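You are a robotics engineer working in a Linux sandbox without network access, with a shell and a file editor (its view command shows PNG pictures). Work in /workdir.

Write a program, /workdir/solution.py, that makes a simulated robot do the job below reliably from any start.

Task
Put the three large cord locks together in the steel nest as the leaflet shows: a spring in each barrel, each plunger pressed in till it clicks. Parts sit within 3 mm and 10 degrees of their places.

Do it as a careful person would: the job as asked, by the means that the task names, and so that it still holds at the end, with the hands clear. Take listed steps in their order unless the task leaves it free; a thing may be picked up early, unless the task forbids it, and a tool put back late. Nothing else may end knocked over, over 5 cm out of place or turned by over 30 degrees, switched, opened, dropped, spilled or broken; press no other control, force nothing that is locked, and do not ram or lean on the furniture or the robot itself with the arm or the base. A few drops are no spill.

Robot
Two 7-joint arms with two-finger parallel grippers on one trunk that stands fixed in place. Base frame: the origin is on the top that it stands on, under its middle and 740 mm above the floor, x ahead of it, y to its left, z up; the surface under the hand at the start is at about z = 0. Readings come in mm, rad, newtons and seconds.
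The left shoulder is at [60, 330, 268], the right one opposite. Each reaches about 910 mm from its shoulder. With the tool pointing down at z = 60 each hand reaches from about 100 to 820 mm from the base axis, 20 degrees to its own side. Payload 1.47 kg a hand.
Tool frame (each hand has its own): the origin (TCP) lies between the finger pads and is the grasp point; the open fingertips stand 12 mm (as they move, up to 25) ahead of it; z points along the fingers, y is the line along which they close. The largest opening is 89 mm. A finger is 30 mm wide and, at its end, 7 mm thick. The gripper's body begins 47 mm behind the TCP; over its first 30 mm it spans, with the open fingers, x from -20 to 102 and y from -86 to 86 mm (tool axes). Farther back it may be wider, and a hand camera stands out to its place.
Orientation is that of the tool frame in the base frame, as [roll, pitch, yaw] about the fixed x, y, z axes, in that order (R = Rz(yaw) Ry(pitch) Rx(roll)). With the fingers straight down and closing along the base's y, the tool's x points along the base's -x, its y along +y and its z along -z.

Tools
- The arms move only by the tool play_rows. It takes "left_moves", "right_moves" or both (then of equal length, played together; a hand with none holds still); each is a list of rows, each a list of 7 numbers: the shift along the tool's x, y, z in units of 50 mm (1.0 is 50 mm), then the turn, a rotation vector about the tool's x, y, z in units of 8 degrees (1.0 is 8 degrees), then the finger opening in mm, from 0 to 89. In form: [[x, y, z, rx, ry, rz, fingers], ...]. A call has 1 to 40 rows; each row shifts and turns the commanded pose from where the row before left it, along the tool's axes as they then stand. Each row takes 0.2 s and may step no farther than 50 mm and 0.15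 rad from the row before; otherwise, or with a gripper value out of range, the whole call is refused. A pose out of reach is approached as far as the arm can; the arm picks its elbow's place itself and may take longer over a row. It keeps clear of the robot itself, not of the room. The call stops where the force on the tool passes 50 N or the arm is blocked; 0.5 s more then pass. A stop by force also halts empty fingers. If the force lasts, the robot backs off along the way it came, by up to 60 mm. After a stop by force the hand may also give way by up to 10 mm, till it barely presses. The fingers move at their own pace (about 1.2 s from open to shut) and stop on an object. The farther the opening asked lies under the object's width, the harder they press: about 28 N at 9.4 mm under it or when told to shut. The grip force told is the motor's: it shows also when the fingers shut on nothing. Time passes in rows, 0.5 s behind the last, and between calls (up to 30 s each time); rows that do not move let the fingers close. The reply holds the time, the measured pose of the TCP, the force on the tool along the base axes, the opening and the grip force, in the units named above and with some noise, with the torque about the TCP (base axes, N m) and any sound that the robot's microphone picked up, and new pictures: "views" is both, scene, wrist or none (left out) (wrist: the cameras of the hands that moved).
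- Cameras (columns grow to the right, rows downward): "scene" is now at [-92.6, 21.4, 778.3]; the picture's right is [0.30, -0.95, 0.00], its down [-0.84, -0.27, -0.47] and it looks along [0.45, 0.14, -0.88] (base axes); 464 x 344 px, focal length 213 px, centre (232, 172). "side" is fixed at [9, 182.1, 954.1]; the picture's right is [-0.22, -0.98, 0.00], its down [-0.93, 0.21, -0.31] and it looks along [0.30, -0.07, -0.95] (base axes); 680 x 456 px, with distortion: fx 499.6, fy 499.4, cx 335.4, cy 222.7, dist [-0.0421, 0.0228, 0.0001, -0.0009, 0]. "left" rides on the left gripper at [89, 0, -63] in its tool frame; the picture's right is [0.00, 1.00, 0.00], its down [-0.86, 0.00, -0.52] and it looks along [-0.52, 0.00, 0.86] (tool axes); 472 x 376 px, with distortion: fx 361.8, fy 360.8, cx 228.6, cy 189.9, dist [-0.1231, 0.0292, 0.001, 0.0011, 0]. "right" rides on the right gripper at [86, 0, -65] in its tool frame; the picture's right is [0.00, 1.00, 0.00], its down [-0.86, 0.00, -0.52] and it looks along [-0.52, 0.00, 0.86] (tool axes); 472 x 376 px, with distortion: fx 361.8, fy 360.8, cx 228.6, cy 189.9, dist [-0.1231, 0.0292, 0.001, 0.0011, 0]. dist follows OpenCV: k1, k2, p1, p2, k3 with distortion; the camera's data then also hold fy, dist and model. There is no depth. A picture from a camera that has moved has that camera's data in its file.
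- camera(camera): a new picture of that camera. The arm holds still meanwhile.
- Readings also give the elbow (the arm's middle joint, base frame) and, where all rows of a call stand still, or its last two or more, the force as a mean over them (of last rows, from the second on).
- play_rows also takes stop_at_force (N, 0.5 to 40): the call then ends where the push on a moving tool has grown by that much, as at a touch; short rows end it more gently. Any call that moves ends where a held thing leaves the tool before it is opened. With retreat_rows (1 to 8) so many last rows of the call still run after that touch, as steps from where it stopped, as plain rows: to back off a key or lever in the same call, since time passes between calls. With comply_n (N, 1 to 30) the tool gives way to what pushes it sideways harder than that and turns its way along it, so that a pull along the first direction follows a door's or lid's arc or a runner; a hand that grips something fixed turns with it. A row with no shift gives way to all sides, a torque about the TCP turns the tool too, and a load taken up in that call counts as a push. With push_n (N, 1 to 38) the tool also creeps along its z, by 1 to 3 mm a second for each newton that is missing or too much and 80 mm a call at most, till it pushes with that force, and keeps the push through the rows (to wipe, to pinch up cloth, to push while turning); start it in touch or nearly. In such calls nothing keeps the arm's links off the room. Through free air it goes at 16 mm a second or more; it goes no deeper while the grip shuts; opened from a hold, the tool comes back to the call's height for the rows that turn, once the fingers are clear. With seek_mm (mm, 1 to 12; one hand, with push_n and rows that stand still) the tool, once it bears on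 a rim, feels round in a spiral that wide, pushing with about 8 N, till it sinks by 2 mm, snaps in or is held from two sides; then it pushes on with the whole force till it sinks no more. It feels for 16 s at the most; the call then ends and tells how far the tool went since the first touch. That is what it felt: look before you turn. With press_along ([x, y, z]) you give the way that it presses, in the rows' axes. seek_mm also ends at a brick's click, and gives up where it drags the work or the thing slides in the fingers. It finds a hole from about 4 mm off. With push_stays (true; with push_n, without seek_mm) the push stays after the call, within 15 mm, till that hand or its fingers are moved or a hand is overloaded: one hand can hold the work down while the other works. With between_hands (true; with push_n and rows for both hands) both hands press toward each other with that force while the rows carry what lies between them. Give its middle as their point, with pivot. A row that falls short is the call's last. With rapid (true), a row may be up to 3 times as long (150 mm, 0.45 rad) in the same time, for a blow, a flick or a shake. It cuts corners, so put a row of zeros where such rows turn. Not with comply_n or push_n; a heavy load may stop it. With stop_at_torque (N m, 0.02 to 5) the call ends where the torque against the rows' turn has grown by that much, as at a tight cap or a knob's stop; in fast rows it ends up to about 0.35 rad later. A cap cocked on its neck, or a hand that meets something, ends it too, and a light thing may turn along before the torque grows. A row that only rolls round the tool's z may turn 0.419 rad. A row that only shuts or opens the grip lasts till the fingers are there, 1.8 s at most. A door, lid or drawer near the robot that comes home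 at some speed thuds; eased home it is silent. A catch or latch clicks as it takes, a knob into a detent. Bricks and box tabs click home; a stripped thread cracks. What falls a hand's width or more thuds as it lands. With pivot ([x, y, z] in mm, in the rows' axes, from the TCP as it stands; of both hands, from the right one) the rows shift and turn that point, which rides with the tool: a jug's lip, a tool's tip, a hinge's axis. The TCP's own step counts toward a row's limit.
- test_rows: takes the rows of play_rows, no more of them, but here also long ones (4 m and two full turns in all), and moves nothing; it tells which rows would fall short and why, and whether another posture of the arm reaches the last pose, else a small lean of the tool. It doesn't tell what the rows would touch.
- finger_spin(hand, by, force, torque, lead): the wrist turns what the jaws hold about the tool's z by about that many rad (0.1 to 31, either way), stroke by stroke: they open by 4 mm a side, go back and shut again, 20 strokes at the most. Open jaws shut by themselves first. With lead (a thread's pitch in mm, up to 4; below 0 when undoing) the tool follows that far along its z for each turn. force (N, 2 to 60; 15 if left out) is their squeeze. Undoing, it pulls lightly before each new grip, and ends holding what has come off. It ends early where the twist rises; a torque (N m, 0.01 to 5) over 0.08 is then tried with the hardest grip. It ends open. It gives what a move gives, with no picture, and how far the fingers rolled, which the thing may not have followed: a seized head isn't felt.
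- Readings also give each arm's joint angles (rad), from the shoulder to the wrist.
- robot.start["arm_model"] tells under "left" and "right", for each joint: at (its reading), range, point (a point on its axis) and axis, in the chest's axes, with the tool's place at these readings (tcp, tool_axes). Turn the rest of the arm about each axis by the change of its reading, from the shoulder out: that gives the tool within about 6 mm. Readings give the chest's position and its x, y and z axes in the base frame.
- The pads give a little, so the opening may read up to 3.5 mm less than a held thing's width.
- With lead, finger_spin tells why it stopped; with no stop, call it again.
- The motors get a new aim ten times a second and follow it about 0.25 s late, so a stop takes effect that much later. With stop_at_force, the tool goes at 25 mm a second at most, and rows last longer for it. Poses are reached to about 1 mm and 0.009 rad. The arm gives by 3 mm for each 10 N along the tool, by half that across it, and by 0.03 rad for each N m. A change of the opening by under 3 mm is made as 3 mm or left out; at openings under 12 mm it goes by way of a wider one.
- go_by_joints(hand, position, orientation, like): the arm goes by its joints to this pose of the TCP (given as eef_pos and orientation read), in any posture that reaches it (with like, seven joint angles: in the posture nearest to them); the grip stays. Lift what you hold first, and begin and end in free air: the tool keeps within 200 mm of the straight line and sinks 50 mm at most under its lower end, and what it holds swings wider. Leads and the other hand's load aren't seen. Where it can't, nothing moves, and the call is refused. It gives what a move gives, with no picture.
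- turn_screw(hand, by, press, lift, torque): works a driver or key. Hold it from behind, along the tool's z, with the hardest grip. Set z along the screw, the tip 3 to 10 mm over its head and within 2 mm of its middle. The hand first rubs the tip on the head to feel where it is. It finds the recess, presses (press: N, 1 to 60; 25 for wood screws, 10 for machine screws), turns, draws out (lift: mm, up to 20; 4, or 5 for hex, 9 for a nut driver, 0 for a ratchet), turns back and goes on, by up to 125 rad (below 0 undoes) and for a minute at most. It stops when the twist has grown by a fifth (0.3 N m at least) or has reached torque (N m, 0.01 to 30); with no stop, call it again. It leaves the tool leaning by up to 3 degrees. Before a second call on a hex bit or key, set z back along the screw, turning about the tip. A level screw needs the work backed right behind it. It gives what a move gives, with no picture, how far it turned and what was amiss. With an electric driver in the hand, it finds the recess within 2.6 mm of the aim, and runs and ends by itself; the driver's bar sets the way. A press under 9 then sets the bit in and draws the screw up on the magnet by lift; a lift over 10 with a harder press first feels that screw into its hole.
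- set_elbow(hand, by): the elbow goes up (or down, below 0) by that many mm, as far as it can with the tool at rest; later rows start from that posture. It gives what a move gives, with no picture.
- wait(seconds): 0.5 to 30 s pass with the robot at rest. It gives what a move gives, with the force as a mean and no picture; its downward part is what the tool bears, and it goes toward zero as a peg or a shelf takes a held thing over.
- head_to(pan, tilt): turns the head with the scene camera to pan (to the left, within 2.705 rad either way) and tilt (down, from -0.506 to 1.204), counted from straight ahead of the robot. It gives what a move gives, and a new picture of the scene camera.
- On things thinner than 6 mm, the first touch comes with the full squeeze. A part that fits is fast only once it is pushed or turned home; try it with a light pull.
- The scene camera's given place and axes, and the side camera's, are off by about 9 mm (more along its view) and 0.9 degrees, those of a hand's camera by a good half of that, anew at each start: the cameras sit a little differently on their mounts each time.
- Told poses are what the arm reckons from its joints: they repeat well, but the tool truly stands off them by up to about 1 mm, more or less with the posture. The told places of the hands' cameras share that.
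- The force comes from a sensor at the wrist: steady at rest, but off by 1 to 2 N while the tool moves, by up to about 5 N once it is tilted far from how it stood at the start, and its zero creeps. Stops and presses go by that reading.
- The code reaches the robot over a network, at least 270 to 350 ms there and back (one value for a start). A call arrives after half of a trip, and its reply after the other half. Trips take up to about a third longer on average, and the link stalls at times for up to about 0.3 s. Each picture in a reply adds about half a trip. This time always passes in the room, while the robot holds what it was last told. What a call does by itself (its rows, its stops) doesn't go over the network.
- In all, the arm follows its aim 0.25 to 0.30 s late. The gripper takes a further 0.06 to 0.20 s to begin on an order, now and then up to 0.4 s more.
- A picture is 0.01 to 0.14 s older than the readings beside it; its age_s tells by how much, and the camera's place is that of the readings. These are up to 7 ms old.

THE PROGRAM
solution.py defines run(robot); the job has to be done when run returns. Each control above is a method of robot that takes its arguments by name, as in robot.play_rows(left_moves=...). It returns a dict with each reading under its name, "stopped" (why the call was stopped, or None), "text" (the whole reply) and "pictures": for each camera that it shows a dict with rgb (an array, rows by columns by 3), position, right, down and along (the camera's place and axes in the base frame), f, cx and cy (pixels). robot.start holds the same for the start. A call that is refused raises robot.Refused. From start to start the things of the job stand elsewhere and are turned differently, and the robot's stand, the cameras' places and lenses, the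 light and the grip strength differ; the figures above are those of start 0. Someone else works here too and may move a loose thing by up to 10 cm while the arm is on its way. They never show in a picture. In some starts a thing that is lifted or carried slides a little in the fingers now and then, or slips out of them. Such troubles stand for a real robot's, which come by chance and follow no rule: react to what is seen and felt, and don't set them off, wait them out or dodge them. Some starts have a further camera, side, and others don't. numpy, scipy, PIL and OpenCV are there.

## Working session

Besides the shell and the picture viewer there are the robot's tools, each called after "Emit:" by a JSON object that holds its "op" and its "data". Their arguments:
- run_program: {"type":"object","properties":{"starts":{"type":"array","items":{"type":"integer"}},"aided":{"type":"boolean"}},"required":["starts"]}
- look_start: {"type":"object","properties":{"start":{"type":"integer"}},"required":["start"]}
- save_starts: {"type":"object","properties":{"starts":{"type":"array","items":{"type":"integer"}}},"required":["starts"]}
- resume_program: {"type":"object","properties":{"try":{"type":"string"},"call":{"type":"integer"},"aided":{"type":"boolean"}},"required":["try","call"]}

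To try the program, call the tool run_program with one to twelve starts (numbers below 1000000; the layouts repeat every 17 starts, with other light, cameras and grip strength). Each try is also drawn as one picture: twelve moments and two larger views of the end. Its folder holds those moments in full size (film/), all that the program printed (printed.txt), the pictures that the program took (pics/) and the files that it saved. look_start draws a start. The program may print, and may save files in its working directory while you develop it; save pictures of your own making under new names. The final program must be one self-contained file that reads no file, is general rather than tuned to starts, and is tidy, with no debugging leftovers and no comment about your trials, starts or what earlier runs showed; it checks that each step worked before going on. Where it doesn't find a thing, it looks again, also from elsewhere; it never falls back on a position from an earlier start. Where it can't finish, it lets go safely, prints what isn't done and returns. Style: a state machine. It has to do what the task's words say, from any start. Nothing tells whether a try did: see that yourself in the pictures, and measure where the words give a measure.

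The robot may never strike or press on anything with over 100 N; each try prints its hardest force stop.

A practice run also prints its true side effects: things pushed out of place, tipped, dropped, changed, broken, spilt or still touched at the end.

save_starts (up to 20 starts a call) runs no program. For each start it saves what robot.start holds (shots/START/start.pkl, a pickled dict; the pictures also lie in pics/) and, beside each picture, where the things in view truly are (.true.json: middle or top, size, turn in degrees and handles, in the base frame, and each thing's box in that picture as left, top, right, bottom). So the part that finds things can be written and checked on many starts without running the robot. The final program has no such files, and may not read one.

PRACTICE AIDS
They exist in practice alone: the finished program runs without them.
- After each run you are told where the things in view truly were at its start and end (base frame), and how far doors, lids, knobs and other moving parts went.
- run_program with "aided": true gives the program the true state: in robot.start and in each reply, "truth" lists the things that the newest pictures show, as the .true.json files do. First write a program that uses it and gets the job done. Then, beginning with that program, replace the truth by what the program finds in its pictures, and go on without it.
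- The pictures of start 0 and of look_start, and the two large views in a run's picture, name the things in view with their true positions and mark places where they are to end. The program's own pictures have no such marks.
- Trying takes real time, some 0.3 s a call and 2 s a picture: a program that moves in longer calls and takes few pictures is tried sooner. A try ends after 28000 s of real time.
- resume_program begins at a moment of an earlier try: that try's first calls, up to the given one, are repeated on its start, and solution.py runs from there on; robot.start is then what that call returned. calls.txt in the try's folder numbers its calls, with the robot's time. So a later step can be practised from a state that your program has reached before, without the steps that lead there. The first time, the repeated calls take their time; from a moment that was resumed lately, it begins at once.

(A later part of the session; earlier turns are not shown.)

```bash
cd /workdir && cat src/20_arm.py src/30_view.py
```

```text
# ---------------------------------------------------------------- the arms

# Spheres round the right arm's links: link, centre from the link's origin with all joints at zero, radius.
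LINK_SPHERES = np.array([
    (0, 0, 15, 0, 56), (1, 0, 80, 0, 56), (1, 0, 80, 70, 52), (1, 0, 50, 130, 52), (1, 0, 0, 170, 50),
    (2, 0, 0, 230, 48), (2, 25, 0, 265, 48), (2, 52, -15, 293, 52), (3, 0, -80, 0, 56), (3, -35, -80, 45, 52),
    (3, -70, -75, 90, 52), (3, -77, -30, 110, 48), (3, -77, 0, 150, 45), (4, 0, 0, -150, 44), (4, 0, -20, -105, 42),
    (4, 0, -58, -60, 38), (4, 0, -62, 0, 44), (5, 0, 0, 0, 48), (5, -40, 0, 0, 44), (5, -76, 0, 0, 52),
    (5, -76, 0, 60, 44)], float)
# Spheres round the gripper's body and its camera, in the tool frame.
PALM_SPHERES = np.array([
    (0, 0, -150, 42), (0, 14, -112, 41), (0, -14, -112, 41), (0, 28, -78, 30), (0, -28, -78, 30), (0, 0, -78, 30),
    (89, 0, -69, 23), (72, 0, -96, 14), (52, 0, -120, 16)], float)
FULL_OPENING = 89.0


def tip_reach(opening):
    """How far the fingertips stand ahead of the TCP; they swing on 55 mm links."""
    return math.sqrt(55 ** 2 - (opening / 2 - 9) ** 2) - 30.0


def finger_spheres(opening):
    tip, half = tip_reach(opening), opening / 2
    one = [(x, half + 3.5, tip - 3.5 - z, 3.5) for x in (-12.5, -6.25, 0, 6.25, 12.5) for z in (0, 8, 17, 26, 35)]
    one += [(0, half + 6.5, tip - z, 7.8) for z in (14.5, 26, 38)]
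    one += [(0, half + 12, tip - 52, 18), (0, half + 27, tip - 68, 19), (0, half / 2 + 36, -68, 21)]
    return np.vstack([one, np.array(one) * [1, -1, 1, 1]])


def finger_solids(opening):
    """The pad, plate and rib of each finger as convex solids in the tool frame."""
    tip, solids = tip_reach(opening), []
    for width, radius, inner, outer, back in ((29.2, 2.7, 0, 2.05, 1.2), (31.9, 3.85, 2.05, 6.9, 0),
                                              (15.6, 7.8, 6.9, 13.9, 6.8)):
        x, z, _ = oval(width, 100, 0, radius).T
        z = np.maximum(z + tip - back - 50, tip - 42)
        for side in (1, -1):
            solids.append(np.vstack([np.c_[x, np.full(28, side * (opening / 2 + y)), z] for y in (inner, outer)]))
    return solids


class Arm:
    """Kinematics of one arm: seven joints that turn about z and y in turn."""

    def __init__(self, start, side):
        model = start["arm_model"][side]
        chest, origin = np.array(start["chest axes"]).T, np.array(start["chest position"])
        points = np.vstack([model["point"], model["tcp"]]) @ chest.T + origin
        axes = unit(np.array(model["axis"]) @ chest.T)
        tool = chest @ np.array(model["tool_axes"]).T
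        for i in reversed(range(7)):
            back = from_rotvec(-axes[i] * model["at"][i])
            points[i + 1:] = (points[i + 1:] - points[i]) @ back.T + points[i]
            axes[i + 1:] = axes[i + 1:] @ back.T
            tool = back @ tool
        self.sign = np.sign(axes.sum(1))
        self.limits = np.array(model["range"])
        self.shoulder, self.tool = points[0], np.round(tool)
        self.upper, self.fore, self.hand = ((points[j] - points[i]) * [1, 0, 1] for i, j in ((0, 3), (3, 4), (4, 7)))
        self.sphere_link = LINK_SPHERES[:, 0].astype(int)
        self.sphere_place = LINK_SPHERES[:, 1:4] * [1, self.sign[0], 1]

    def links(self, q):
        """Turn and origin of each link; the last origin is the TCP."""
        turns, turn = [], np.eye(3)
        for i in range(7):
            turn = turn @ (rot_y if i % 2 else rot_z)(q[..., i] * self.sign[i])
            turns.append(turn)
        shoulder = np.broadcast_to(self.shoulder, q.shape[:-1] + (3,))
        elbow = shoulder + turns[2] @ self.upper
        wrist = elbow + turns[3] @ self.fore
        origins = [shoulder, shoulder, shoulder, elbow, wrist, wrist, wrist + turns[5] @ self.hand]
        return np.stack(turns, -3), np.stack(origins, -2)

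    def pose(self, q):
        turns, origins = self.links(q)
        return frame(turns[6] @ self.tool, origins[6])

    def spheres(self, q, on_tool):
        """Centres and radii of the link spheres followed by those given in the tool frame."""
        turns, origins = self.links(q)
        links = origins[..., self.sphere_link, :] + np.einsum(
            "...kij,kj->...ki", turns[..., self.sphere_link, :, :], self.sphere_place)
        tool = origins[..., 6:, :] + on_tool[:, :3] @ np.swapaxes(turns[..., 6, :, :] @ self.tool, -1, -2)
        return np.concatenate([links, tool], -2), np.r_[LINK_SPHERES[:, 4], on_tool[:, 3]]

    def room_to_limits(self, q):
        return np.minimum(q - self.limits[:, 0], self.limits[:, 1] - q)

    def postures(self, pose):
        """The joint angles that reach a pose, one set for each angle of the last joint, and their elbow swivels."""
        q7 = np.tile(np.arange(-2.8, 2.801, 0.02), 2)
        branch = np.repeat([1, -1], len(q7) // 2)
        link6 = pose[:3, :3] @ self.tool.T @ rot_z(-q7)
        reach = pose[:3, 3] - link6 @ self.hand - self.shoulder
        upper, fore = norm(self.upper), norm(self.fore)
        with np.errstate(invalid="ignore", divide="ignore"):
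            q4 = np.arccos((norm(reach) ** 2 - upper ** 2 - fore ** 2) / (2 * upper * fore))
            q4 += math.atan2(*self.upper[::2]) - math.atan2(*self.fore[::2])
            along3 = unit(self.upper + rot_y(q4) @ self.fore)
            side3 = np.broadcast_to([0.0, 1.0, 0.0], along3.shape)
            out3 = np.cross(along3, side3)
            along = unit(reach)
            side = unit(np.cross(UP, along))
            out = np.cross(along, side)
            axis5, axis6 = rot_y(q4)[:, :, 2], link6[:, :, 1]
            a, b = (out * axis6).sum(1), (side * axis6).sum(1)
            c = -(axis5 * along3).sum(1) * (along * axis6).sum(1) / (axis5 * out3).sum(1)
            swivel = wrap(np.arctan2(b, a) + branch * np.arccos(c / np.hypot(a, b)))
        out = np.cos(swivel)[:, None] * out + np.sin(swivel)[:, None] * side
        link3 = np.stack([along, out, np.cross(out, along)], -1) @ np.stack([along3, out3, side3], -2)
        wrist = np.swapaxes(link3 @ rot_y(q4), -1, -2) @ link6
        q = np.stack([np.arctan2(link3[:, 1, 2], link3[:, 0, 2]), np.arccos(np.clip(link3[:, 2, 2], -1, 1)),
                      np.arctan2(link3[:, 2, 1], -link3[:, 2, 0]), q4, np.arctan2(-wrist[:, 0, 1], wrist[:, 1, 1]),
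                      np.arctan2(-wrist[:, 2, 0], wrist[:, 2, 2]), q7], 1)
        leaning_back = np.c_[wrap(q[:, 0] + np.pi), -q[:, 1], wrap(q[:, 2] + np.pi), q[:, 3:]]
        q, swivel = np.vstack([q, leaning_back]) * self.sign, np.tile(swivel, 2)
        good = (self.room_to_limits(q) > 0.08).all(1) & (np.abs(swivel) < 1.2)
        return q[good], swivel[good]

    def awkwardness(self, q, swivel):
        near_limit = np.maximum(0.5 - self.room_to_limits(q), 0) * [1, 1, 1, 0.5, 1, 1, 1]
        stretched = np.maximum(0.95 - q[:, 3], 0)
        wrist_in_line = np.maximum(0.35 - np.abs(q[:, 5]), 0)
        return (1.5 * swivel ** 2 + 0.12 * q[:, 2] ** 2 + 0.1 * q[:, 4] ** 2 + 8 * (near_limit ** 2).sum(1)
                + 8 * stretched ** 2 + 8 * wrist_in_line ** 2 + 0.3 * (q[:, 5] < 0))

    def follow(self, q, goal):
        """The postures on a straight move with the least joint motion, or None if a joint runs out."""
        start = self.pose(q)
        distance, angle = gap_between(start, goal)
        steps, path = max(1, math.ceil(max(distance / 8, angle / 0.1))), [q]
        for step in range(1, steps + 1):
            aim = between(start, goal, step / steps)
            for _ in range(2):
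                turns, origins = self.links(q)
                axes = np.array([turns[i, :, 1 if i % 2 else 2] * self.sign[i] for i in range(7)])
                jacobian = np.vstack([np.cross(axes, origins[6] - origins).T / 300, axes.T])
                miss = np.r_[(aim[:3, 3] - origins[6]) / 300, to_rotvec(aim[:3, :3] @ (turns[6] @ self.tool).T)]
                q = q + jacobian.T @ np.linalg.solve(jacobian @ jacobian.T + 1e-4 * np.eye(6), miss)
            path.append(q)
        path = np.array(path)
        if norm(miss) > 0.01 or self.room_to_limits(path).min() < 0.04 or np.abs(np.diff(path, axis=0)).max() > 0.3:
            return None
        return path


# ---------------------------------------------------------------- pictures and outline fitting

# Weights on red, green and blue that make a thing brighter than what lies round it.
CUE_STEEL = (-0.5, 0.0, 1.0)
CUE_BLUE = (-0.7, -0.3, 0.6)
CUE_DARK = (-0.5, -0.5, 0.0)


class View:
    """One picture with its lens. `told` is the camera's given pose and `pose` the corrected one."""

    def __init__(self, picture, hand=None):
        self.rgb = np.asarray(picture["rgb"], np.float32)
        axes = np.array([picture["right"], picture["down"], picture["along"]], float).T
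        self.told = frame(Rotation.from_matrix(axes).as_matrix(), picture["position"])
        self.focal = np.array([picture["f"], picture.get("fy", picture["f"])], float)
        self.centre = np.array([picture["cx"], picture["cy"]], float)
        self.distortion = np.array(picture.get("dist", np.zeros(5)), float)
        self.size = np.array(self.rgb.shape[1::-1])
        self.hand = hand
        self.opening = hand.opening if hand else None
        self.robot_spheres = np.zeros((0, 4))

    @property
    def pose(self):
        return self.told @ self.hand.correction if self.hand else self.told

    @property
    def tool(self):
        return self.told @ inv(self.hand.mount)

    def pixels(self, seen):
        """Pixels of points given in the camera's frame."""
        x, y = seen[..., 0] / seen[..., 2], seen[..., 1] / seen[..., 2]
        k1, k2, p1, p2, k3 = self.distortion
        r = x * x + y * y
        gain = 1 + r * (k1 + r * (k2 + r * k3))
        bent = [x * gain + 2 * p1 * x * y + p2 * (r + 2 * x * x), y * gain + p1 * (r + 2 * y * y) + 2 * p2 * x * y]
        return np.stack(bent, -1) * self.focal + self.centre

    def project(self, points):
        """Pixels of points in the base frame; those far out of view land at (-100, -100)."""
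        seen = apply(inv(self.pose), points)
        ahead = seen[..., 2:] > np.maximum(norm(seen[..., :2])[..., None] / 1.8, 5)
        return np.where(ahead, self.pixels(np.where(ahead, seen, 1.0)), -100.0)

    def shows(self, points, border=5):
        uv = self.project(points)
        return ((uv > border) & (uv < self.size - 1 - border)).all(-1)

    def on_level(self, uv, z):
        """Where the rays through these pixels meet the level z."""
        uv = np.asarray(uv, float)
        ray = np.concatenate([(uv - self.centre) / self.focal, np.ones_like(uv[..., :1])], -1)
        for _ in range(8):
            ray[..., :2] += (uv - self.pixels(ray)) / self.focal
        ray, eye = ray @ self.pose[:3, :3].T, self.pose[:3, 3]
        return eye + ray * (z - eye[2]) / np.minimum(ray[..., 2:], -0.02)

    def sample(self, image, points, outside=0.0):
        uv = self.project(points).astype(np.float32)
        flat = uv if uv.ndim == 3 else uv.reshape(1, -1, 2)
        values = cv2.remap(image.astype(np.float32), flat, None, cv2.INTER_LINEAR, borderValue=outside)
        return values.reshape(uv.shape[:-1] + image.shape[2:])

    def mask(self, solids, grow=0):
        """The pixels that convex solids in the base frame cover."""
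        mask = np.zeros(self.rgb.shape[:2], np.uint8)
        for solid in solids:
            seen = apply(inv(self.pose), solid)
            if seen[:, 2].max() < 10:
                continue
            seen[:, 2] = np.maximum(seen[:, 2], 10)
            polygon = hull_of(seen)[1] / HULL_SCALE
            t = np.linspace(0, 1, 12, endpoint=False)[:, None]
            rim = (polygon[:, None] * (1 - t) + np.roll(polygon, -1, 0)[:, None] * t).reshape(-1, 2)
            rim = rim / np.maximum(norm(rim)[:, None] / 1.8, 1)
            cv2.fillPoly(mask, [np.round(self.pixels(np.c_[rim, np.ones(len(rim))]) * 8).astype(np.int32)], 1, shift=3)
        if grow:
            mask = cv2.dilate(mask, cv2.getStructuringElement(cv2.MORPH_ELLIPSE, (2 * grow + 1,) * 2))
        return mask > 0

    def finger_solids(self):
        """What of its own gripper a hand's camera sees, in the base frame."""
        if not self.hand:
            return []
        half, tip = self.opening / 2, tip_reach(self.opening)
        roots = [corners((-17, 19), (s * half, s * (half + 45)), (tip - 38, tip - 60)) for s in (1, -1)]
        return [apply(self.tool, solid) for solid in finger_solids(self.opening) + roots]

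    def blueness(self):
        """Log of blue over red: far below zero for wood, near zero for steel and paper, above for the plastic."""
        soft = cv2.GaussianBlur(self.rgb, (0, 0), 0.7)
        return np.log((soft[..., 2] + 8) / (soft[..., 0] + 8))


HULL_SCALE = 360.0


def hull_of(seen):
    """Indices and undistorted picture places of the corners of a solid's outline."""
    flat = (seen[:, :2] / seen[:, 2:] * HULL_SCALE).astype(np.float32)
    order = cv2.convexHull(flat, returnPoints=False).ravel()
    return order, flat[order]


def depth_inside(polygon, points):
    edge = unit(np.roll(polygon, -1, 0) - polygon)
    return ((points[:, None] - polygon) * edge[:, ::-1] * [-1, 1]).sum(2).min(1)


def outline(view, solids, blockers):
    """Marks along the visible outline of convex solids: two corner indices, the share between, pixel and normal."""
    hulls = [hull_of(solid) for solid in solids]
    covers = [hull_of(solid)[1] for solid in blockers if solid[:, 2].min() > 5]
    marks, first = [], 0
    for k, (order, polygon) in enumerate(hulls):
        run = np.r_[0, np.cumsum(norm(np.roll(polygon, -1, 0) - polygon))]
        count = int(np.clip(run[-1] / 2.5, 12, 400))
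        at = (np.arange(count) + 0.5) * run[-1] / count
        edge = np.searchsorted(run, at) - 1
        i, j = order[edge], order[(edge + 1) % len(order)]
        a, b = solids[k][i], solids[k][j]
        share = (at - run[edge]) / (run[edge + 1] - run[edge])
        share = (share * a[:, 2] / (share * a[:, 2] + (1 - share) * b[:, 2]))[:, None]
        seen = a + share * (b - a)
        flat, uv = seen[:, :2] / seen[:, 2:] * HULL_SCALE, view.pixels(seen)
        normal = unit(view.pixels(seen + 0.01 * (b - a)) - uv)[:, ::-1] * [1, -1]
        keep = ((uv > 4) & (uv < view.size - 5)).all(1) & (norm(flat) < 1.2 * HULL_SCALE)
        for other, (_, polygon) in enumerate(hulls):
            if other != k:
                keep &= depth_inside(polygon, flat) < -1.5
        for polygon in covers:
            keep &= depth_inside(polygon, flat) < -3
        marks.append([v[keep] for v in (i + first, j + first, share, uv, normal)])
        first += len(solids[k])
    return [np.concatenate(v) for v in zip(*marks)]


def find_edges(cue, uv, normal, reach):
    """For each mark, how far out along its normal the cue drops, and by how much."""
    t = np.arange(-reach - 2.0, reach + 2.01, 0.5)
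    line, side = uv[:, None] + t[:, None] * normal[:, None], (normal[:, ::-1] * [1, -1])[:, None]
    profile = np.mean([cv2.remap(cue, (line + s * side).astype(np.float32), None, cv2.INTER_CUBIC,
                                 borderMode=cv2.BORDER_REPLICATE) for s in (-1, 0, 1)], 0)
    drop, t = (profile[:, :-4] + profile[:, 1:-3] - profile[:, 3:-1] - profile[:, 4:]) / 2, t[2:-2]
    inner = drop[:, 1:-1]
    peaks = inner * ((inner >= drop[:, :-2]) & (inner >= drop[:, 2:]) & (inner > 0))
    best, rows = np.argmax(peaks * np.exp(-(t[1:-1] / reach) ** 2), 1), np.arange(len(uv))
    before, peak, after = (drop[rows, best + k] for k in range(3))
    fine = np.clip(0.5 * (after - before) / np.maximum(2 * peak - before - after, 1e-6), -1, 1)
    return t[best + 1] + 0.5 * fine, peaks[rows, best]


class Sight:
    """An outline to look for: `solids` and `blockers` map the fit's parameters to solids in the camera's frame."""

    def __init__(self, view, cue, solids, blockers=lambda x: (), weight=1.0, contrast=8.0):
        self.view, self.solids, self.blockers = view, solids, blockers
        self.cue, self.weight, self.contrast = view.rgb @ np.float32(cue), weight, contrast
        self.marks = self.hits = 0

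    @property
    def match(self):
        return self.hits / max(self.marks, 1)


def fit(sights, guess, spread, reaches):
    """The parameters that lay the outlines on the pictures' edges, with `spread` as the guess's uncertainty."""
    guess, spread = np.array(guess, float), np.array(spread, float)
    x, nudges = guess.copy(), np.diag(np.minimum(spread / 100, 1e-3))
    for reach in reaches:
        found = []
        for sight in sights:
            i, j, share, uv, normal = outline(sight.view, sight.solids(x), sight.blockers(x))
            sight.marks, sight.hits = len(uv), 0
            if len(uv):
                offset, drop = find_edges(sight.cue, uv, normal, reach)
                trust = sight.weight * np.clip(drop / sight.contrast - 0.5, 0, 1)
                sight.hits = int(((np.abs(offset) < 1) & (trust > 0)).sum())
                found.append((sight, i, j, share, uv + offset[:, None] * normal, normal, trust))
        if not found:
            break

        def misses(x):
            each = []
            for sight, i, j, share, uv, normal, _ in found:
                v = np.vstack(sight.solids(x))
                each.append(((sight.view.pixels(v[i] + share * (v[j] - v[i])) - uv) * normal).sum(1))
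            return np.concatenate(each)

        miss, trust = misses(x), np.concatenate([f[-1] for f in found])
        jacobian = np.stack([(misses(x + nudge) - miss) / nudge.sum() for nudge in nudges], 1)
        step = np.zeros(len(x))
        for scale in np.geomspace(reach, max(0.6, reach / 5), 6):
            weight = trust / (1 + ((miss + jacobian @ step) / scale) ** 2) ** 2
            step = -np.linalg.solve(jacobian.T @ (weight[:, None] * jacobian) + np.diag(spread ** -2),
                                    jacobian.T @ (weight * miss) + (x - guess) / spread ** 2)
        x = x + step
    return x
```

```bash
cd /workdir && ls shots/0 shots/0/pics && cat shots/0/pics/*scene.true.json | head -c 5000; cat ortho.py; cat mont.py; cat src/xbase.py
```

```text
shots/0:
pics
start.pkl

shots/0/pics:
000_left.json
000_left.png
000_left.true.json
000_right.json
000_right.png
000_right.true.json
000_scene.json
000_scene.png
000_scene.true.json
000_side.json
000_side.png
000_side.true.json
{"time_s": 0.0, "things": [{"name": "large lock barrel", "centre": [296.0, 327.0, 18.0], "size": [20.0, 15.0, 36.0], "yaw": 49.0, "tilt": 0, "foot_top_z": [0.0, 36.0]}, {"name": "large lock spring", "centre": [434.0, 88.0, 7.0], "size": [8.0, 8.0, 14.0], "yaw": 46.0, "tilt": 0, "foot_top_z": [0.0, 14.0]}, {"name": "large lock barrel", "centre": [451.0, 184.0, 18.0], "size": [20.0, 15.0, 36.0], "yaw": -175.0, "tilt": 0, "foot_top_z": [0.0, 36.0], "box": [232, 138, 236, 147]}, {"name": "large lock spring", "centre": [247.0, -108.0, 7.0], "size": [8.0, 8.0, 14.0], "yaw": 153.0, "tilt": 0, "foot_top_z": [0.0, 14.0]}, {"name": "large lock barrel", "centre": [299.0, 83.0, 18.0], "size": [20.0, 15.0, 36.0], "yaw": 155.0, "tilt": 0, "foot_top_z": [0.0, 36.0], "box": [244, 175, 249, 183]}, {"name":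 "large lock plunger", "centre": [232.0, 188.0, 6.0], "size": [18.0, 13.0, 31.0], "yaw": 7.0, "tilt": 84, "foot_top_z": [-2.0, 14.0], "box": [212, 185, 220, 190]}, {"name": "large lock plunger", "centre": [442.0, 247.0, 6.0], "size": [18.0, 13.0, 31.0], "yaw": -54.0, "tilt": 84, "foot_top_z": [-2.0, 14.0]}, {"name": "large lock plunger", "centre": [220.0, -154.0, 6.0], "size": [18.0, 13.0, 31.0], "yaw": 104.0, "tilt": 84, "foot_top_z": [-2.0, 14.0], "box": [300, 212, 305, 221]}, {"name": "leaflet", "centre": [609.0, 96.0, 133.0], "size": [420.0, 193.0, 265.0], "yaw": -85.0, "tilt": 0, "foot_top_z": [0.0, 265.0], "box": [213, 56, 332, 148]}, {"name": "barrel rack", "centre": [368.0, 315.0, 9.0], "size": [140.0, 44.0, 18.0], "yaw": -90.0, "tilt": 0, "foot_top_z": [0.0, 18.0], "box": [182, 142, 216, 160]}, {"name": "plunger rack", "centre": [368.0, -65.0, 9.0], "size": [140.0, 88.0, 18.0], "yaw": -90.0, "tilt": 0, "foot_top_z": [0.0, 18.0], "box": [267, 161, 306, 191]}]}import pickle,json,glob,sys,cv2,numpy as np
def projs(p,P):
    d=P-p['position']; z=d@p['along']
    x=d@p['right']/z; y=d@p['down']/z
    if 'dist' in p:
        k1,k2,p1,p2,k3=p['dist']; r=x*x+y*y; g=1+k1*r+k2*r*r
        x,y=x*g+2*p1*x*y+p2*(r+2*x*x), y*g+p1*(r+2*y*y)+2*p2*x*y
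    return np.stack([p['cx']+p['f']*x,p['cy']+p.get('fy',p['f'])*y],-1)
NEST={0:(368,125,-90),1:(268,-175,-90),2:(384,-146.5,-45),3:(384,-146.5,-45),4:(268,-175,-90),5:(268,125,-90),6:(384,-146.5,-45),7:(368,125,-90),8:(384,-146.5,-45),9:(368,125,-90),10:(384,-146.5,-45),11:(368,125,-90),12:(368,125,-90),13:(368,125,-90),14:(384,-146.5,-45),15:(384,-146.5,-45),16:(318,-225,-90)}
if __name__=='__main__':
  ims=[];pts=[]
  for i in range(17):
    s=pickle.load(open(f'shots/{i}/start.pkl','rb')); p=s['pictures']['scene']
    x,y,a=NEST[i]; a=np.radians(a); u=np.array([np.cos(a),np.sin(a),0]); v=np.array([-np.sin(a),np.cos(a),0]); c=np.array([x,y,0])
    U,V=np.meshgrid(np.arange(-900,900,4.),np.arange(600,-700,-4.))
    m=projs(p,c+U[...,None]*u+V[...,None]*v).astype(np.float32)
    im=cv2.remap(p['rgb'],m[...,0],m[...,1],1)[...,::-1].copy()
    for k in range(-800,900,200): cv2.line(im,((k+900)//4,0),((k+900)//4,325),(255,0,255),1) if k%400==0 else 0
    for k in (-400,0,400): cv2.line(im,(0,(600-k)//4),(450,(600-k)//4),(255,0,255),1)
    if i in (0,1,2,5,16,14): ims.append(im)
    th={}
    for f in glob.glob(f'shots/{i}/pics/*.true.json'):
        for t in json.load(open(f))['things']: th[(t['name'],tuple(t['centre']))]=t
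    print(i,' '.join('%s(%d,%d)'%(n.split()[-1][0] if 'rack' not in n else 'R',(np.array(q)-c)@u,(np.array(q)-c)@v) for n,q in sorted(th)))
  cv2.imwrite('v/m.png',np.vstack([np.hstack(ims[:3]),np.hstack(ims[3:])]))
import sys,cv2,numpy as np
# mont.py out scale cols files... (file[:x0,y0,x1,y1])
out,sc,cols=sys.argv[1],float(sys.argv[2]),int(sys.argv[3]); ims=[]
import os
g=float(os.environ.get('G',1))
for f in sys.argv[4:]:
    fn,_,c=f.partition(':'); im=cv2.imread(fn)
    if c: x0,y0,x1,y1=map(int,c.split(',')); im=im[y0:y1,x0:x1]
    if g!=1: im=(255*(im/255.)**g).astype(np.uint8)
    im=cv2.resize(im,None,fx=sc,fy=sc,interpolation=cv2.INTER_CUBIC if sc>=1 else cv2.INTER_AREA)
    cv2.putText(im,os.path.basename(fn)[:-4],(3,14),0,0.5,(0,0,255),1); ims.append(im)
H=max(i.shape[0] for i in ims); W=max(i.shape[1] for i in ims); rows=-(-len(ims)//cols)
M=np.zeros((H*rows,W*cols,3),np.uint8)
for k,i in enumerate(ims): M[k//cols*H:k//cols*H+i.shape[0],k%cols*W:k%cols*W+i.shape[1]]=i
cv2.imwrite(out,M)
import math, time, pickle, os
import numpy as np, cv2
from scipy.spatial.transform import Rotation as Rot
def rpy(o): return Rot.from_euler('xyz',o).as_matrix()
def rv(v): return Rot.from_rotvec(v).as_matrix()
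def toolR(yaw=0.0,pitch=0.0):
    """yaw: heading of the direction camera->fingers. pitch>0: camera side raised (fingers point toward camera side)."""
    return rv([0,0,yaw])@rv([0,pitch,0])@np.diag([-1.,1,-1])
class X:
    def __init__(s,robot):
        s.r=robot; s.last=robot.start; s.g={'left':89,'right':89}; s.log=[]
    def pose(s,h): return np.array(s.last[h+'_eef_pos'],float),rpy(s.last[h+'_orientation'])
    def rows(s,h,p,R,g,step=40,turn=0.13,n=None):
        p0,R0=s.pose(h)
        w=Rot.from_matrix(R0.T@R).as_rotvec()
        n=n or max(1,int(math.ceil(max(np.linalg.norm(p-p0)/step,np.linalg.norm(w)/turn))))
        out=[]
        for i in range(n):
            Ri=R0@rv(w*i/n)
            out.append([*(Ri.T@(p-p0)/n/50),*(w/n/math.radians(8)),g])
        return [[float(x) for x in r] for r in out]
    def go(s,h,p,R=None,g=None,step=40,turn=0.13,n=None,**k):
        if g is not None: s.g[h]=g
        if R is None: R=s.pose(h)[1]
        rows=s.rows(h,np.array(p,float),R,s.g[h],step,turn,n)
        for i in range(0,len(rows),40):
            s.last=s.r.play_rows(**{h+'_moves':rows[i:i+40]},**k)
        q,Q=s.pose(h)
        print('go',h,np.round(p,1),'err',np.round(q-p,2),np.round(Rot.from_matrix(Q@R.T).as_rotvec(),4),'stop',s.last['stopped'],'F',s.last[h+'_force'],'w',s.last[h+'_gripper_width'],s.last[h+'_grip_force'],'t',s.last['time_s'])
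        return s.last
    def grip(s,h,g):
        s.g[h]=g
        s.last=s.r.play_rows(**{h+'_moves':[[0,0,0,0,0,0,g]]})
        print('grip',h,g,s.last[h+'_gripper_width'],s.last[h+'_grip_force'],s.last[h+'_eef_pos'],s.last[h+'_force'],s.last['time_s'])
    def shot(s,c,tag=''):
        r=s.r.camera(camera=c)
        s.log.append((tag,c,r,s.last)); return r
    def save(s):
        pickle.dump(s.log,open('log.pkl','wb'))
def cam_at(target,yaw,pitch,dist,off=0.0):
    """TCP pose so that target is on the ray off (rad, toward the fingers) from the optical axis."""
    R=toolR(yaw,pitch); a=math.radians(31.1)+off
    d=np.array([-math.sin(a),0,math.cos(a)])
    return np.array(target,float)-R@(np.array([87.,0,-64])+dist*d),R
```

View /workdir/start0/pics/000_scene.png

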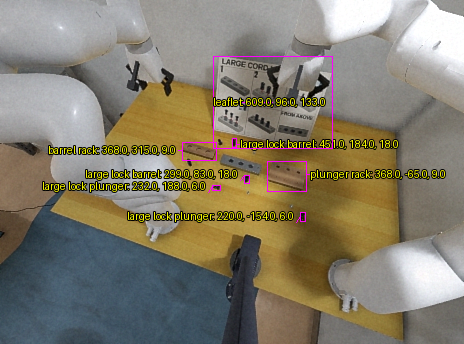

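View /workdir/start0/pics/000_side.png

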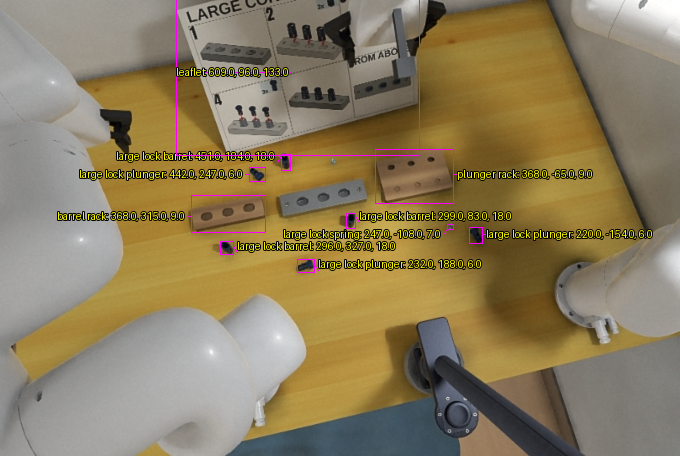

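```bash
cd /workdir && ls runs runs/*/pics | grep -v json | head -150; python3 - <<'E'
import pickle,numpy as np
for r in ('003_start0','004_start0','005_start1'):
    L=pickle.load(open(f'runs/{r}/log.pkl','rb'))
    print(r)
    for i,e in enumerate(L):
        p=e[2]['pictures'][e[1]] if e[1] in e[2].get('pictures',{}) else None
        print(' ',i,e[0],e[1],None if p is None else (np.round(p['position']),np.round(p['along'],2)))
E
```

```text
runs:
002_start1
003_start0
004_start0
005_start1

runs/002_start1/pics:
000_left.png
000_right.png
000_scene.png
000_side.png

runs/003_start0/pics:
000_left.png
000_right.png
000_scene.png
000_side.png
001_right.png
003_right.png
005_right.png
008_right.png
010_right.png
012_right.png
015_right.png
017_right.png
020_right.png
024_right.png
026_right.png
029_right.png
031_right.png
035_right.png
037_right.png
040_right.png
042_right.png
044_right.png

runs/004_start0/pics:
000_left.png
000_right.png
000_scene.png
000_side.png
005_right.png
008_right.png
010_right.png
012_right.png
015_right.png
017_right.png
020_right.png
022_right.png
024_right.png
027_right.png
030_right.png
032_right.png
035_right.png
040_right.png
042_right.png
045_right.png
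047_right.png
049_right.png
052_right.png
054_right.png
089_left.png
092_left.png
094_left.png
097_left.png
099_left.png
101_left.png
104_left.png
106_left.png
108_left.png
110_left.png
113_left.png
115_left.png
117_left.png
122_left.png
124_left.png
126_left.png
128_left.png
131_left.png
133_left.png
135_left.png

runs/005_start1/pics:
000_left.png
000_right.png
000_scene.png
000_side.png
006_side.png
007_scene.png
010_side.png
011_scene.png
058_side.png
059_scene.png
063_left.png
064_side.png
065_scene.png
067_left.png
070_left.png
072_left.png
075_left.png
003_start0
  0 first right (array([377.,   8., 377.]), array([ 0.52,  0.  , -0.86]))
  1 leaflet right (array([244.,  59., 314.]), array([ 0.52,  0.  , -0.86]))
  2 leaflet right (array([225.,  99., 273.]), array([ 0.83,  0.  , -0.56]))
  3 wide right (array([334., 124., 345.]), array([ 0.11,  0.  , -0.99]))
  4 nest right (array([352., 124., 188.]), array([ 0.11, -0.  , -0.99]))
  5 nest right (array([287., 124., 156.]), array([ 0.52, -0.  , -0.86]))
  6 barrel right (array([228.,  82., 144.]), array([ 0.52,  0.  , -0.85]))
  7 barrel right (array([270.,  20., 145.]), array([ 0.22,  0.47, -0.86]))
  8 barrel right (array([298.,  82., 169.]), array([ 0.02, -0.01, -1.  ]))
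  9 spring right (array([ 191., -108.,  102.]), array([ 0.52,  0.  , -0.86]))
  10 plunger right (array([ 179., -156.,  118.]), array([ 0.52,  0.  , -0.85]))
  11 plunger right (array([ 216., -156.,  136.]), array([ 0.06,  0.01, -1.  ]))
  12 plunger right (array([203., -92., 119.]), array([ 0.12, -0.5 , -0.86]))
  13 fing60 right (array([ 165., -100.,  215.]), array([ 0.52,  0.  , -0.86]))
  14 fing40 right (array([ 165., -100.,  215.]), array([ 0.52,  0.  , -0.86]))
  15 fing20 right (array([ 165., -100.,  215.]), array([ 0.52,  0.  , -0.86]))
  16 fing10 right (array([ 165., -100.,  215.]), array([ 0.52,  0.  , -0.86]))
  17 fing0 right (array([ 164., -100.,  215.]), array([ 0.52,  0.  , -0.86]))
004_start0
  0 nest right (array([338., 124., 316.]), array([ 0.11,  0.  , -0.99]))
  1 nest right (array([352., 122., 181.]), array([ 0.1 ,  0.  , -0.99]))
  2 nest right (array([284., 125., 159.]), array([ 0.52, -0.01, -0.86]))
  3 nest right (array([233., 125., 151.]), array([ 0.72, -0.  , -0.69]))
  4 nest right (array([311.,  97., 185.]), array([ 0.33,  0.16, -0.93]))
  5 nest right (array([313., 156., 185.]), array([ 0.32, -0.18, -0.93]))
  6 nest right (array([332., 186., 204.]), array([ 0.18, -0.31, -0.93]))
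  7 nest right (array([366., 231., 198.]), array([ 0.01, -0.52, -0.86]))
  8 nest right (array([366., 147., 236.]), array([-0.  , -0.1 , -0.99]))
  9 nest right (array([394., 151., 214.]), array([-0.14, -0.14, -0.98]))
  10 nest right (array([384., 127., 187.]), array([-0.1 , -0.01, -0.99]))
  11 nest right (array([454., 126., 163.]), array([-0.52,  0.  , -0.85]))
  12 nest right (array([366., 278., 276.]), array([ 0.  , -0.51, -0.86]))
  13 fing89 right (array([174., -31., 135.]), array([ 0.52, -0.  , -0.85]))
  14 fing70 right (array([174., -31., 135.]), array([ 0.52, -0.  , -0.85]))
  15 fing50 right (array([174., -31., 135.]), array([ 0.52, -0.  , -0.85]))
  16 fing30 right (array([174., -31., 135.]), array([ 0.52, -0.  , -0.85]))
  17 fing16 right (array([174., -31., 135.]), array([ 0.52, -0.  , -0.85]))
  18 fing8 right (array([174., -31., 135.]), array([ 0.52, -0.  , -0.85]))
  19 fing0 right (array([174., -31., 135.]), array([ 0.52, -0.  , -0.85]))
  20 nest left (array([334., 126., 317.]), array([ 0.11, -0.  , -0.99]))
  21 nest left (array([348., 126., 183.]), array([ 0.11, -0.  , -0.99]))
  22 nest left (array([280., 124., 159.]), array([ 0.52,  0.  , -0.85]))
  23 nest left (array([229., 125., 149.]), array([ 0.72,  0.  , -0.69]))
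  24 nest left (array([308., 154., 185.]), array([ 0.32, -0.15, -0.94]))
  25 nest left (array([302., 107., 186.]), array([ 0.35,  0.1 , -0.93]))
  26 nest left (array([302., 107., 186.]), array([ 0.35,  0.1 , -0.93]))
  27 nest left (array([302., 107., 186.]), array([ 0.35,  0.1 , -0.93]))
  28 nest left (array([302., 107., 186.]), array([ 0.35,  0.1 , -0.93]))
  29 nest left (array([302., 107., 186.]), array([ 0.35,  0.1 , -0.93]))
  30 nest left (array([302., 107., 186.]), array([ 0.35,  0.1 , -0.93]))
  31 nest left (array([302., 107., 186.]), array([ 0.35,  0.1 , -0.93]))
  32 nest left (array([302., 107., 186.]), array([ 0.35,  0.1 , -0.93]))
  33 fing89 left (array([301., 108., 186.]), array([ 0.35,  0.1 , -0.93]))
  34 fing70 left (array([301., 108., 186.]), array([ 0.35,  0.1 , -0.93]))
  35 fing50 left (array([301., 108., 186.]), array([ 0.35,  0.1 , -0.93]))
  36 fing30 left (array([301., 108., 186.]), array([ 0.35,  0.1 , -0.93]))
  37 fing16 left (array([301., 108., 186.]), array([ 0.35,  0.1 , -0.93]))
  38 fing8 left (array([301., 108., 186.]), array([ 0.35,  0.1 , -0.93]))
  39 fing0 left (array([301., 108., 186.]), array([ 0.35,  0.1 , -0.93]))
005_start1
  0 arm side (array([-45., -41., 978.]), array([ 0.28, -0.02, -0.96]))
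  1 arm scene (array([-114.,  -39.,  770.]), array([ 0.28, -0.23, -0.93]))
  2 arm side (array([-45., -41., 978.]), array([ 0.28, -0.02, -0.96]))
  3 arm scene (array([-114.,  -39.,  770.]), array([ 0.28, -0.23, -0.93]))
  4 arm side (array([-45., -41., 978.]), array([ 0.28, -0.02, -0.96]))
  5 arm scene (array([-114.,  -39.,  770.]), array([ 0.28, -0.23, -0.93]))
  6 grip left (array([271., 237., 114.]), array([ 0.  , -0.97, -0.24]))
  7 arm side (array([-45., -41., 978.]), array([ 0.28, -0.02, -0.96]))
  8 arm scene (array([-114.,  -39.,  770.]), array([ 0.28, -0.23, -0.93]))
  9 grip left (array([271., 237., 114.]), array([ 0.  , -0.97, -0.24]))
  10 grip left (array([271., 237., 114.]), array([ 0.  , -0.97, -0.24]))
  11 grip left (array([271., 237., 114.]), array([ 0.  , -0.97, -0.24]))
  12 grip left (array([271., 237., 114.]), array([ 0.  , -0.97, -0.24]))
```

```bash
cd /workdir && cat cal2.py | head -120; cat src/e3.py
```

```text
from cal1 import *
L=pickle.load(open('runs/004_start0/log.pkl','rb')); h='right'
st=pickle.load(open('shots/0/start.pkl','rb'))
M=inv(frame(rpy(st[h+'_orientation']),st[h+'_eef_pos']))@told_camera(st['pictures'][h]); print(M[:3,3])
xc,_=pickle.load(open('cal1.pkl','rb'))
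V=[View(r['pictures'][h]) for t,c,r,l in L[:20]]; W=[l[h+'_gripper_width'] for t,c,r,l in L[:20]]
g0=[32,3,5,30,2,1,2,16,9,6,0]
def nest(x,v): return inv(v.told@small(x[:6]))@frame(rv([x[10],x[11],0])@rot_z(x[9]),x[6:9])
S=[]
for v in V[:13]:
    bl=lambda x:[apply(inv(M@small(x[:6])),f) for f in fingers(89,g0)]
    S.append(Sight(v,(-0.5,0,1),lambda x,v=v:[apply(nest(x,v),loop(x[12],x[13],0,x[14]))],bl))
F=[]
for v,w in list(zip(V,W))[13:]:
    def bl(x,w=w):
        T=inv(M@small(x[:6])); return [apply(T,[[a,b,c] for a in(-20,20) for b in (-90,90) for c in (-60,tip(w)-36)])]
    F.append(Sight(v,(-0.5,-0.5,0),lambda x,w=w:[apply(inv(M@small(x[:6])),f) for f in fingers(w,x[15:26])],bl))
x0=np.r_[xc,g0]; sg=np.r_[5,5,5,.02,.02,.02,20,20,5,.05,.01,.01,5,5,2, 2,2,1,2,1,1,1,2,3,2,1]
x,q=fit(S+F,x0,sg,(5,4,3,2,2)); print(x,q,np.median(abs(fit.r))); print(np.sqrt(np.diag(fit.cov))*0.3); print((M@small(x[:6]))[:3])
draw(F,'f',3)
for s in F: print(np.median(abs(s.dbg[2])).round(2),end=' ')
xc=x
# pockets
for a,b,z,nm in ((24,19,0,'outer'),(20.6,15.6,-1.5,'inner')):
    P=[Sight(V[k],(-.3,-.3,-.3),lambda y,v=V[k],c=c:[apply(nest(xc,v),loop(y[0],y[1],y[2])+[c*y[3]+y[4],y[5],0])]) for k in (1,2,4,5,6,7,8,9,10,11) for c in (-1,0,1)]
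    y,q=fit(P,[a,b,z,40,0,0],[2,2,1,1,1,1],(2,2,2),floor=4); print(nm,y,q)
    draw(P,nm,4)
pickle.dump((xc,M),open('cal2.pkl','wb'))
def short(r):
    return ' | '.join(l for l in r['text'].split('\n') if not any(l.startswith(k) for k in ('left_','right_','chest','head','time','right joints','left joints')))
def run(robot):
    np.set_printoptions(precision=3,suppress=True,linewidth=150)
    x=X(robot); D=math.radians
    A={h:Arm(robot.start,h) for h in ('left','right')}
    def gj(h,p,R,psi=0):
        p=np.array(p,float); q,sw=A[h].postures(p,R); k=np.argmin(3*(sw-psi)**2+0.05*q[:,2]**2+0.3*q[:,4]**2); t=x.last['time_s']; t0=time.time()
        try: x.last=robot.go_by_joints(hand=h,position=p.tolist(),orientation=Rot.from_matrix(R).as_euler('xyz').tolist(),like=q[k].tolist())
        except robot.Refused as e: print('refused',e,q[k]); return
        pp,RR=x.pose(h)
        print('gj',h,q[k],'dq',np.array(x.last[h+'_joint angles'])-q[k],'err',pp-p,Rot.from_matrix(RR@R.T).as_rotvec(),'dt %.1f %.1f'%(x.last['time_s']-t,time.time()-t0),short(x.last))
        return p,R
    x.go('right',[490,-306,330]); x.go('left',[453,88,330])
    gj('left',[330,330,300],toolR(D(90)))
    gj('right',[300,-250,250],toolR(D(-60)))
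    x.shot('side','arm'); x.shot('scene','arm')
    gj('right',[300,-250,250],toolR(D(-60)),0.4)
    gj('right',[300,-250,250],toolR(D(-60)),-0.4)
    x.shot('side','arm'); x.shot('scene','arm')
    gj('right',[290,-200,150],toolR(D(-170)))
    gj('right',[290,-200,150],toolR(D(120)))
    gj('right',[290,-200,140],toolR(D(120)))
    c,R=gj('right',[268,-175,70],toolR(D(0)))
    def rel(d,w=(0,0,0),still=0,n=1):
        nonlocal c,R
        d=np.array(d,float); w=np.array(w,float)
        x.last=robot.play_rows(right_moves=[[*(R.T@d/50/n).tolist(),*(w/n/D(8)).tolist(),89]]*n+[[0,0,0,0,0,0,89]]*still)
        c=c+d; R=R@rv(w); pp,RR=x.pose('right')
        print('rel',d,w,still,'err',pp-c,Rot.from_matrix(RR@R.T).as_rotvec())
    rel([0,0,0]); 
    for k in range(5): rel([0.2,0,0])
    for k in range(3): rel([0,-0.3,0],still=2)
    for k in range(3): rel([0,0,0.3],still=0)
    rel([0,0,30]); rel([0,0,0]); rel([0,0,0]); rel([0,0,-30],n=6); rel([0,0,0]); rel([3,0,0]); rel([-3,0,0]); rel([0,3,0],n=3); rel([0,-3,0],n=3); rel([0,0,3]); rel([0,0,-3],n=6)
    rel([0,0,0],[0,0,0.005]);rel([0,0,0],[0,0,0.005]);rel([0,0,0],[0,0,0.005]); rel([0,0,0],[0,0.1,0]); rel([0,0,0],[0,-0.1,0],n=4)
    for k in range(3): gj('right',[268+0.3*k,-175,70],toolR(D(0)))
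    gj('right',[268,-175,120],toolR(0,D(-35)))
    x.shot('side','arm'); x.shot('scene','arm')
    gj('right',[280,-120,150],toolR(0))
    gj('left',[270,130,130],toolR(D(-90),D(-45)))
    x.shot('left','grip'); x.shot('side','arm'); x.shot('scene','arm')
    x.grip('right',24); x.shot('left','grip')
    gj('right',[280,-120,150],toolR(D(-90)))
    x.shot('left','grip')
    x.grip('right',89); x.shot('left','grip')
    gj('right',[280,-120,70],toolR(D(0))); x.shot('left','grip')
    x.save()
```

```bash
cd /workdir && P=runs/003_start0/pics; python3 mont.py v/m.png 1 3 $P/003_right.png $P/005_right.png $P/008_right.png $P/010_right.png $P/015_right.png $P/024_right.png $P/026_right.png $P/031_right.png $P/040_right.png
```

```text
(no output)
```

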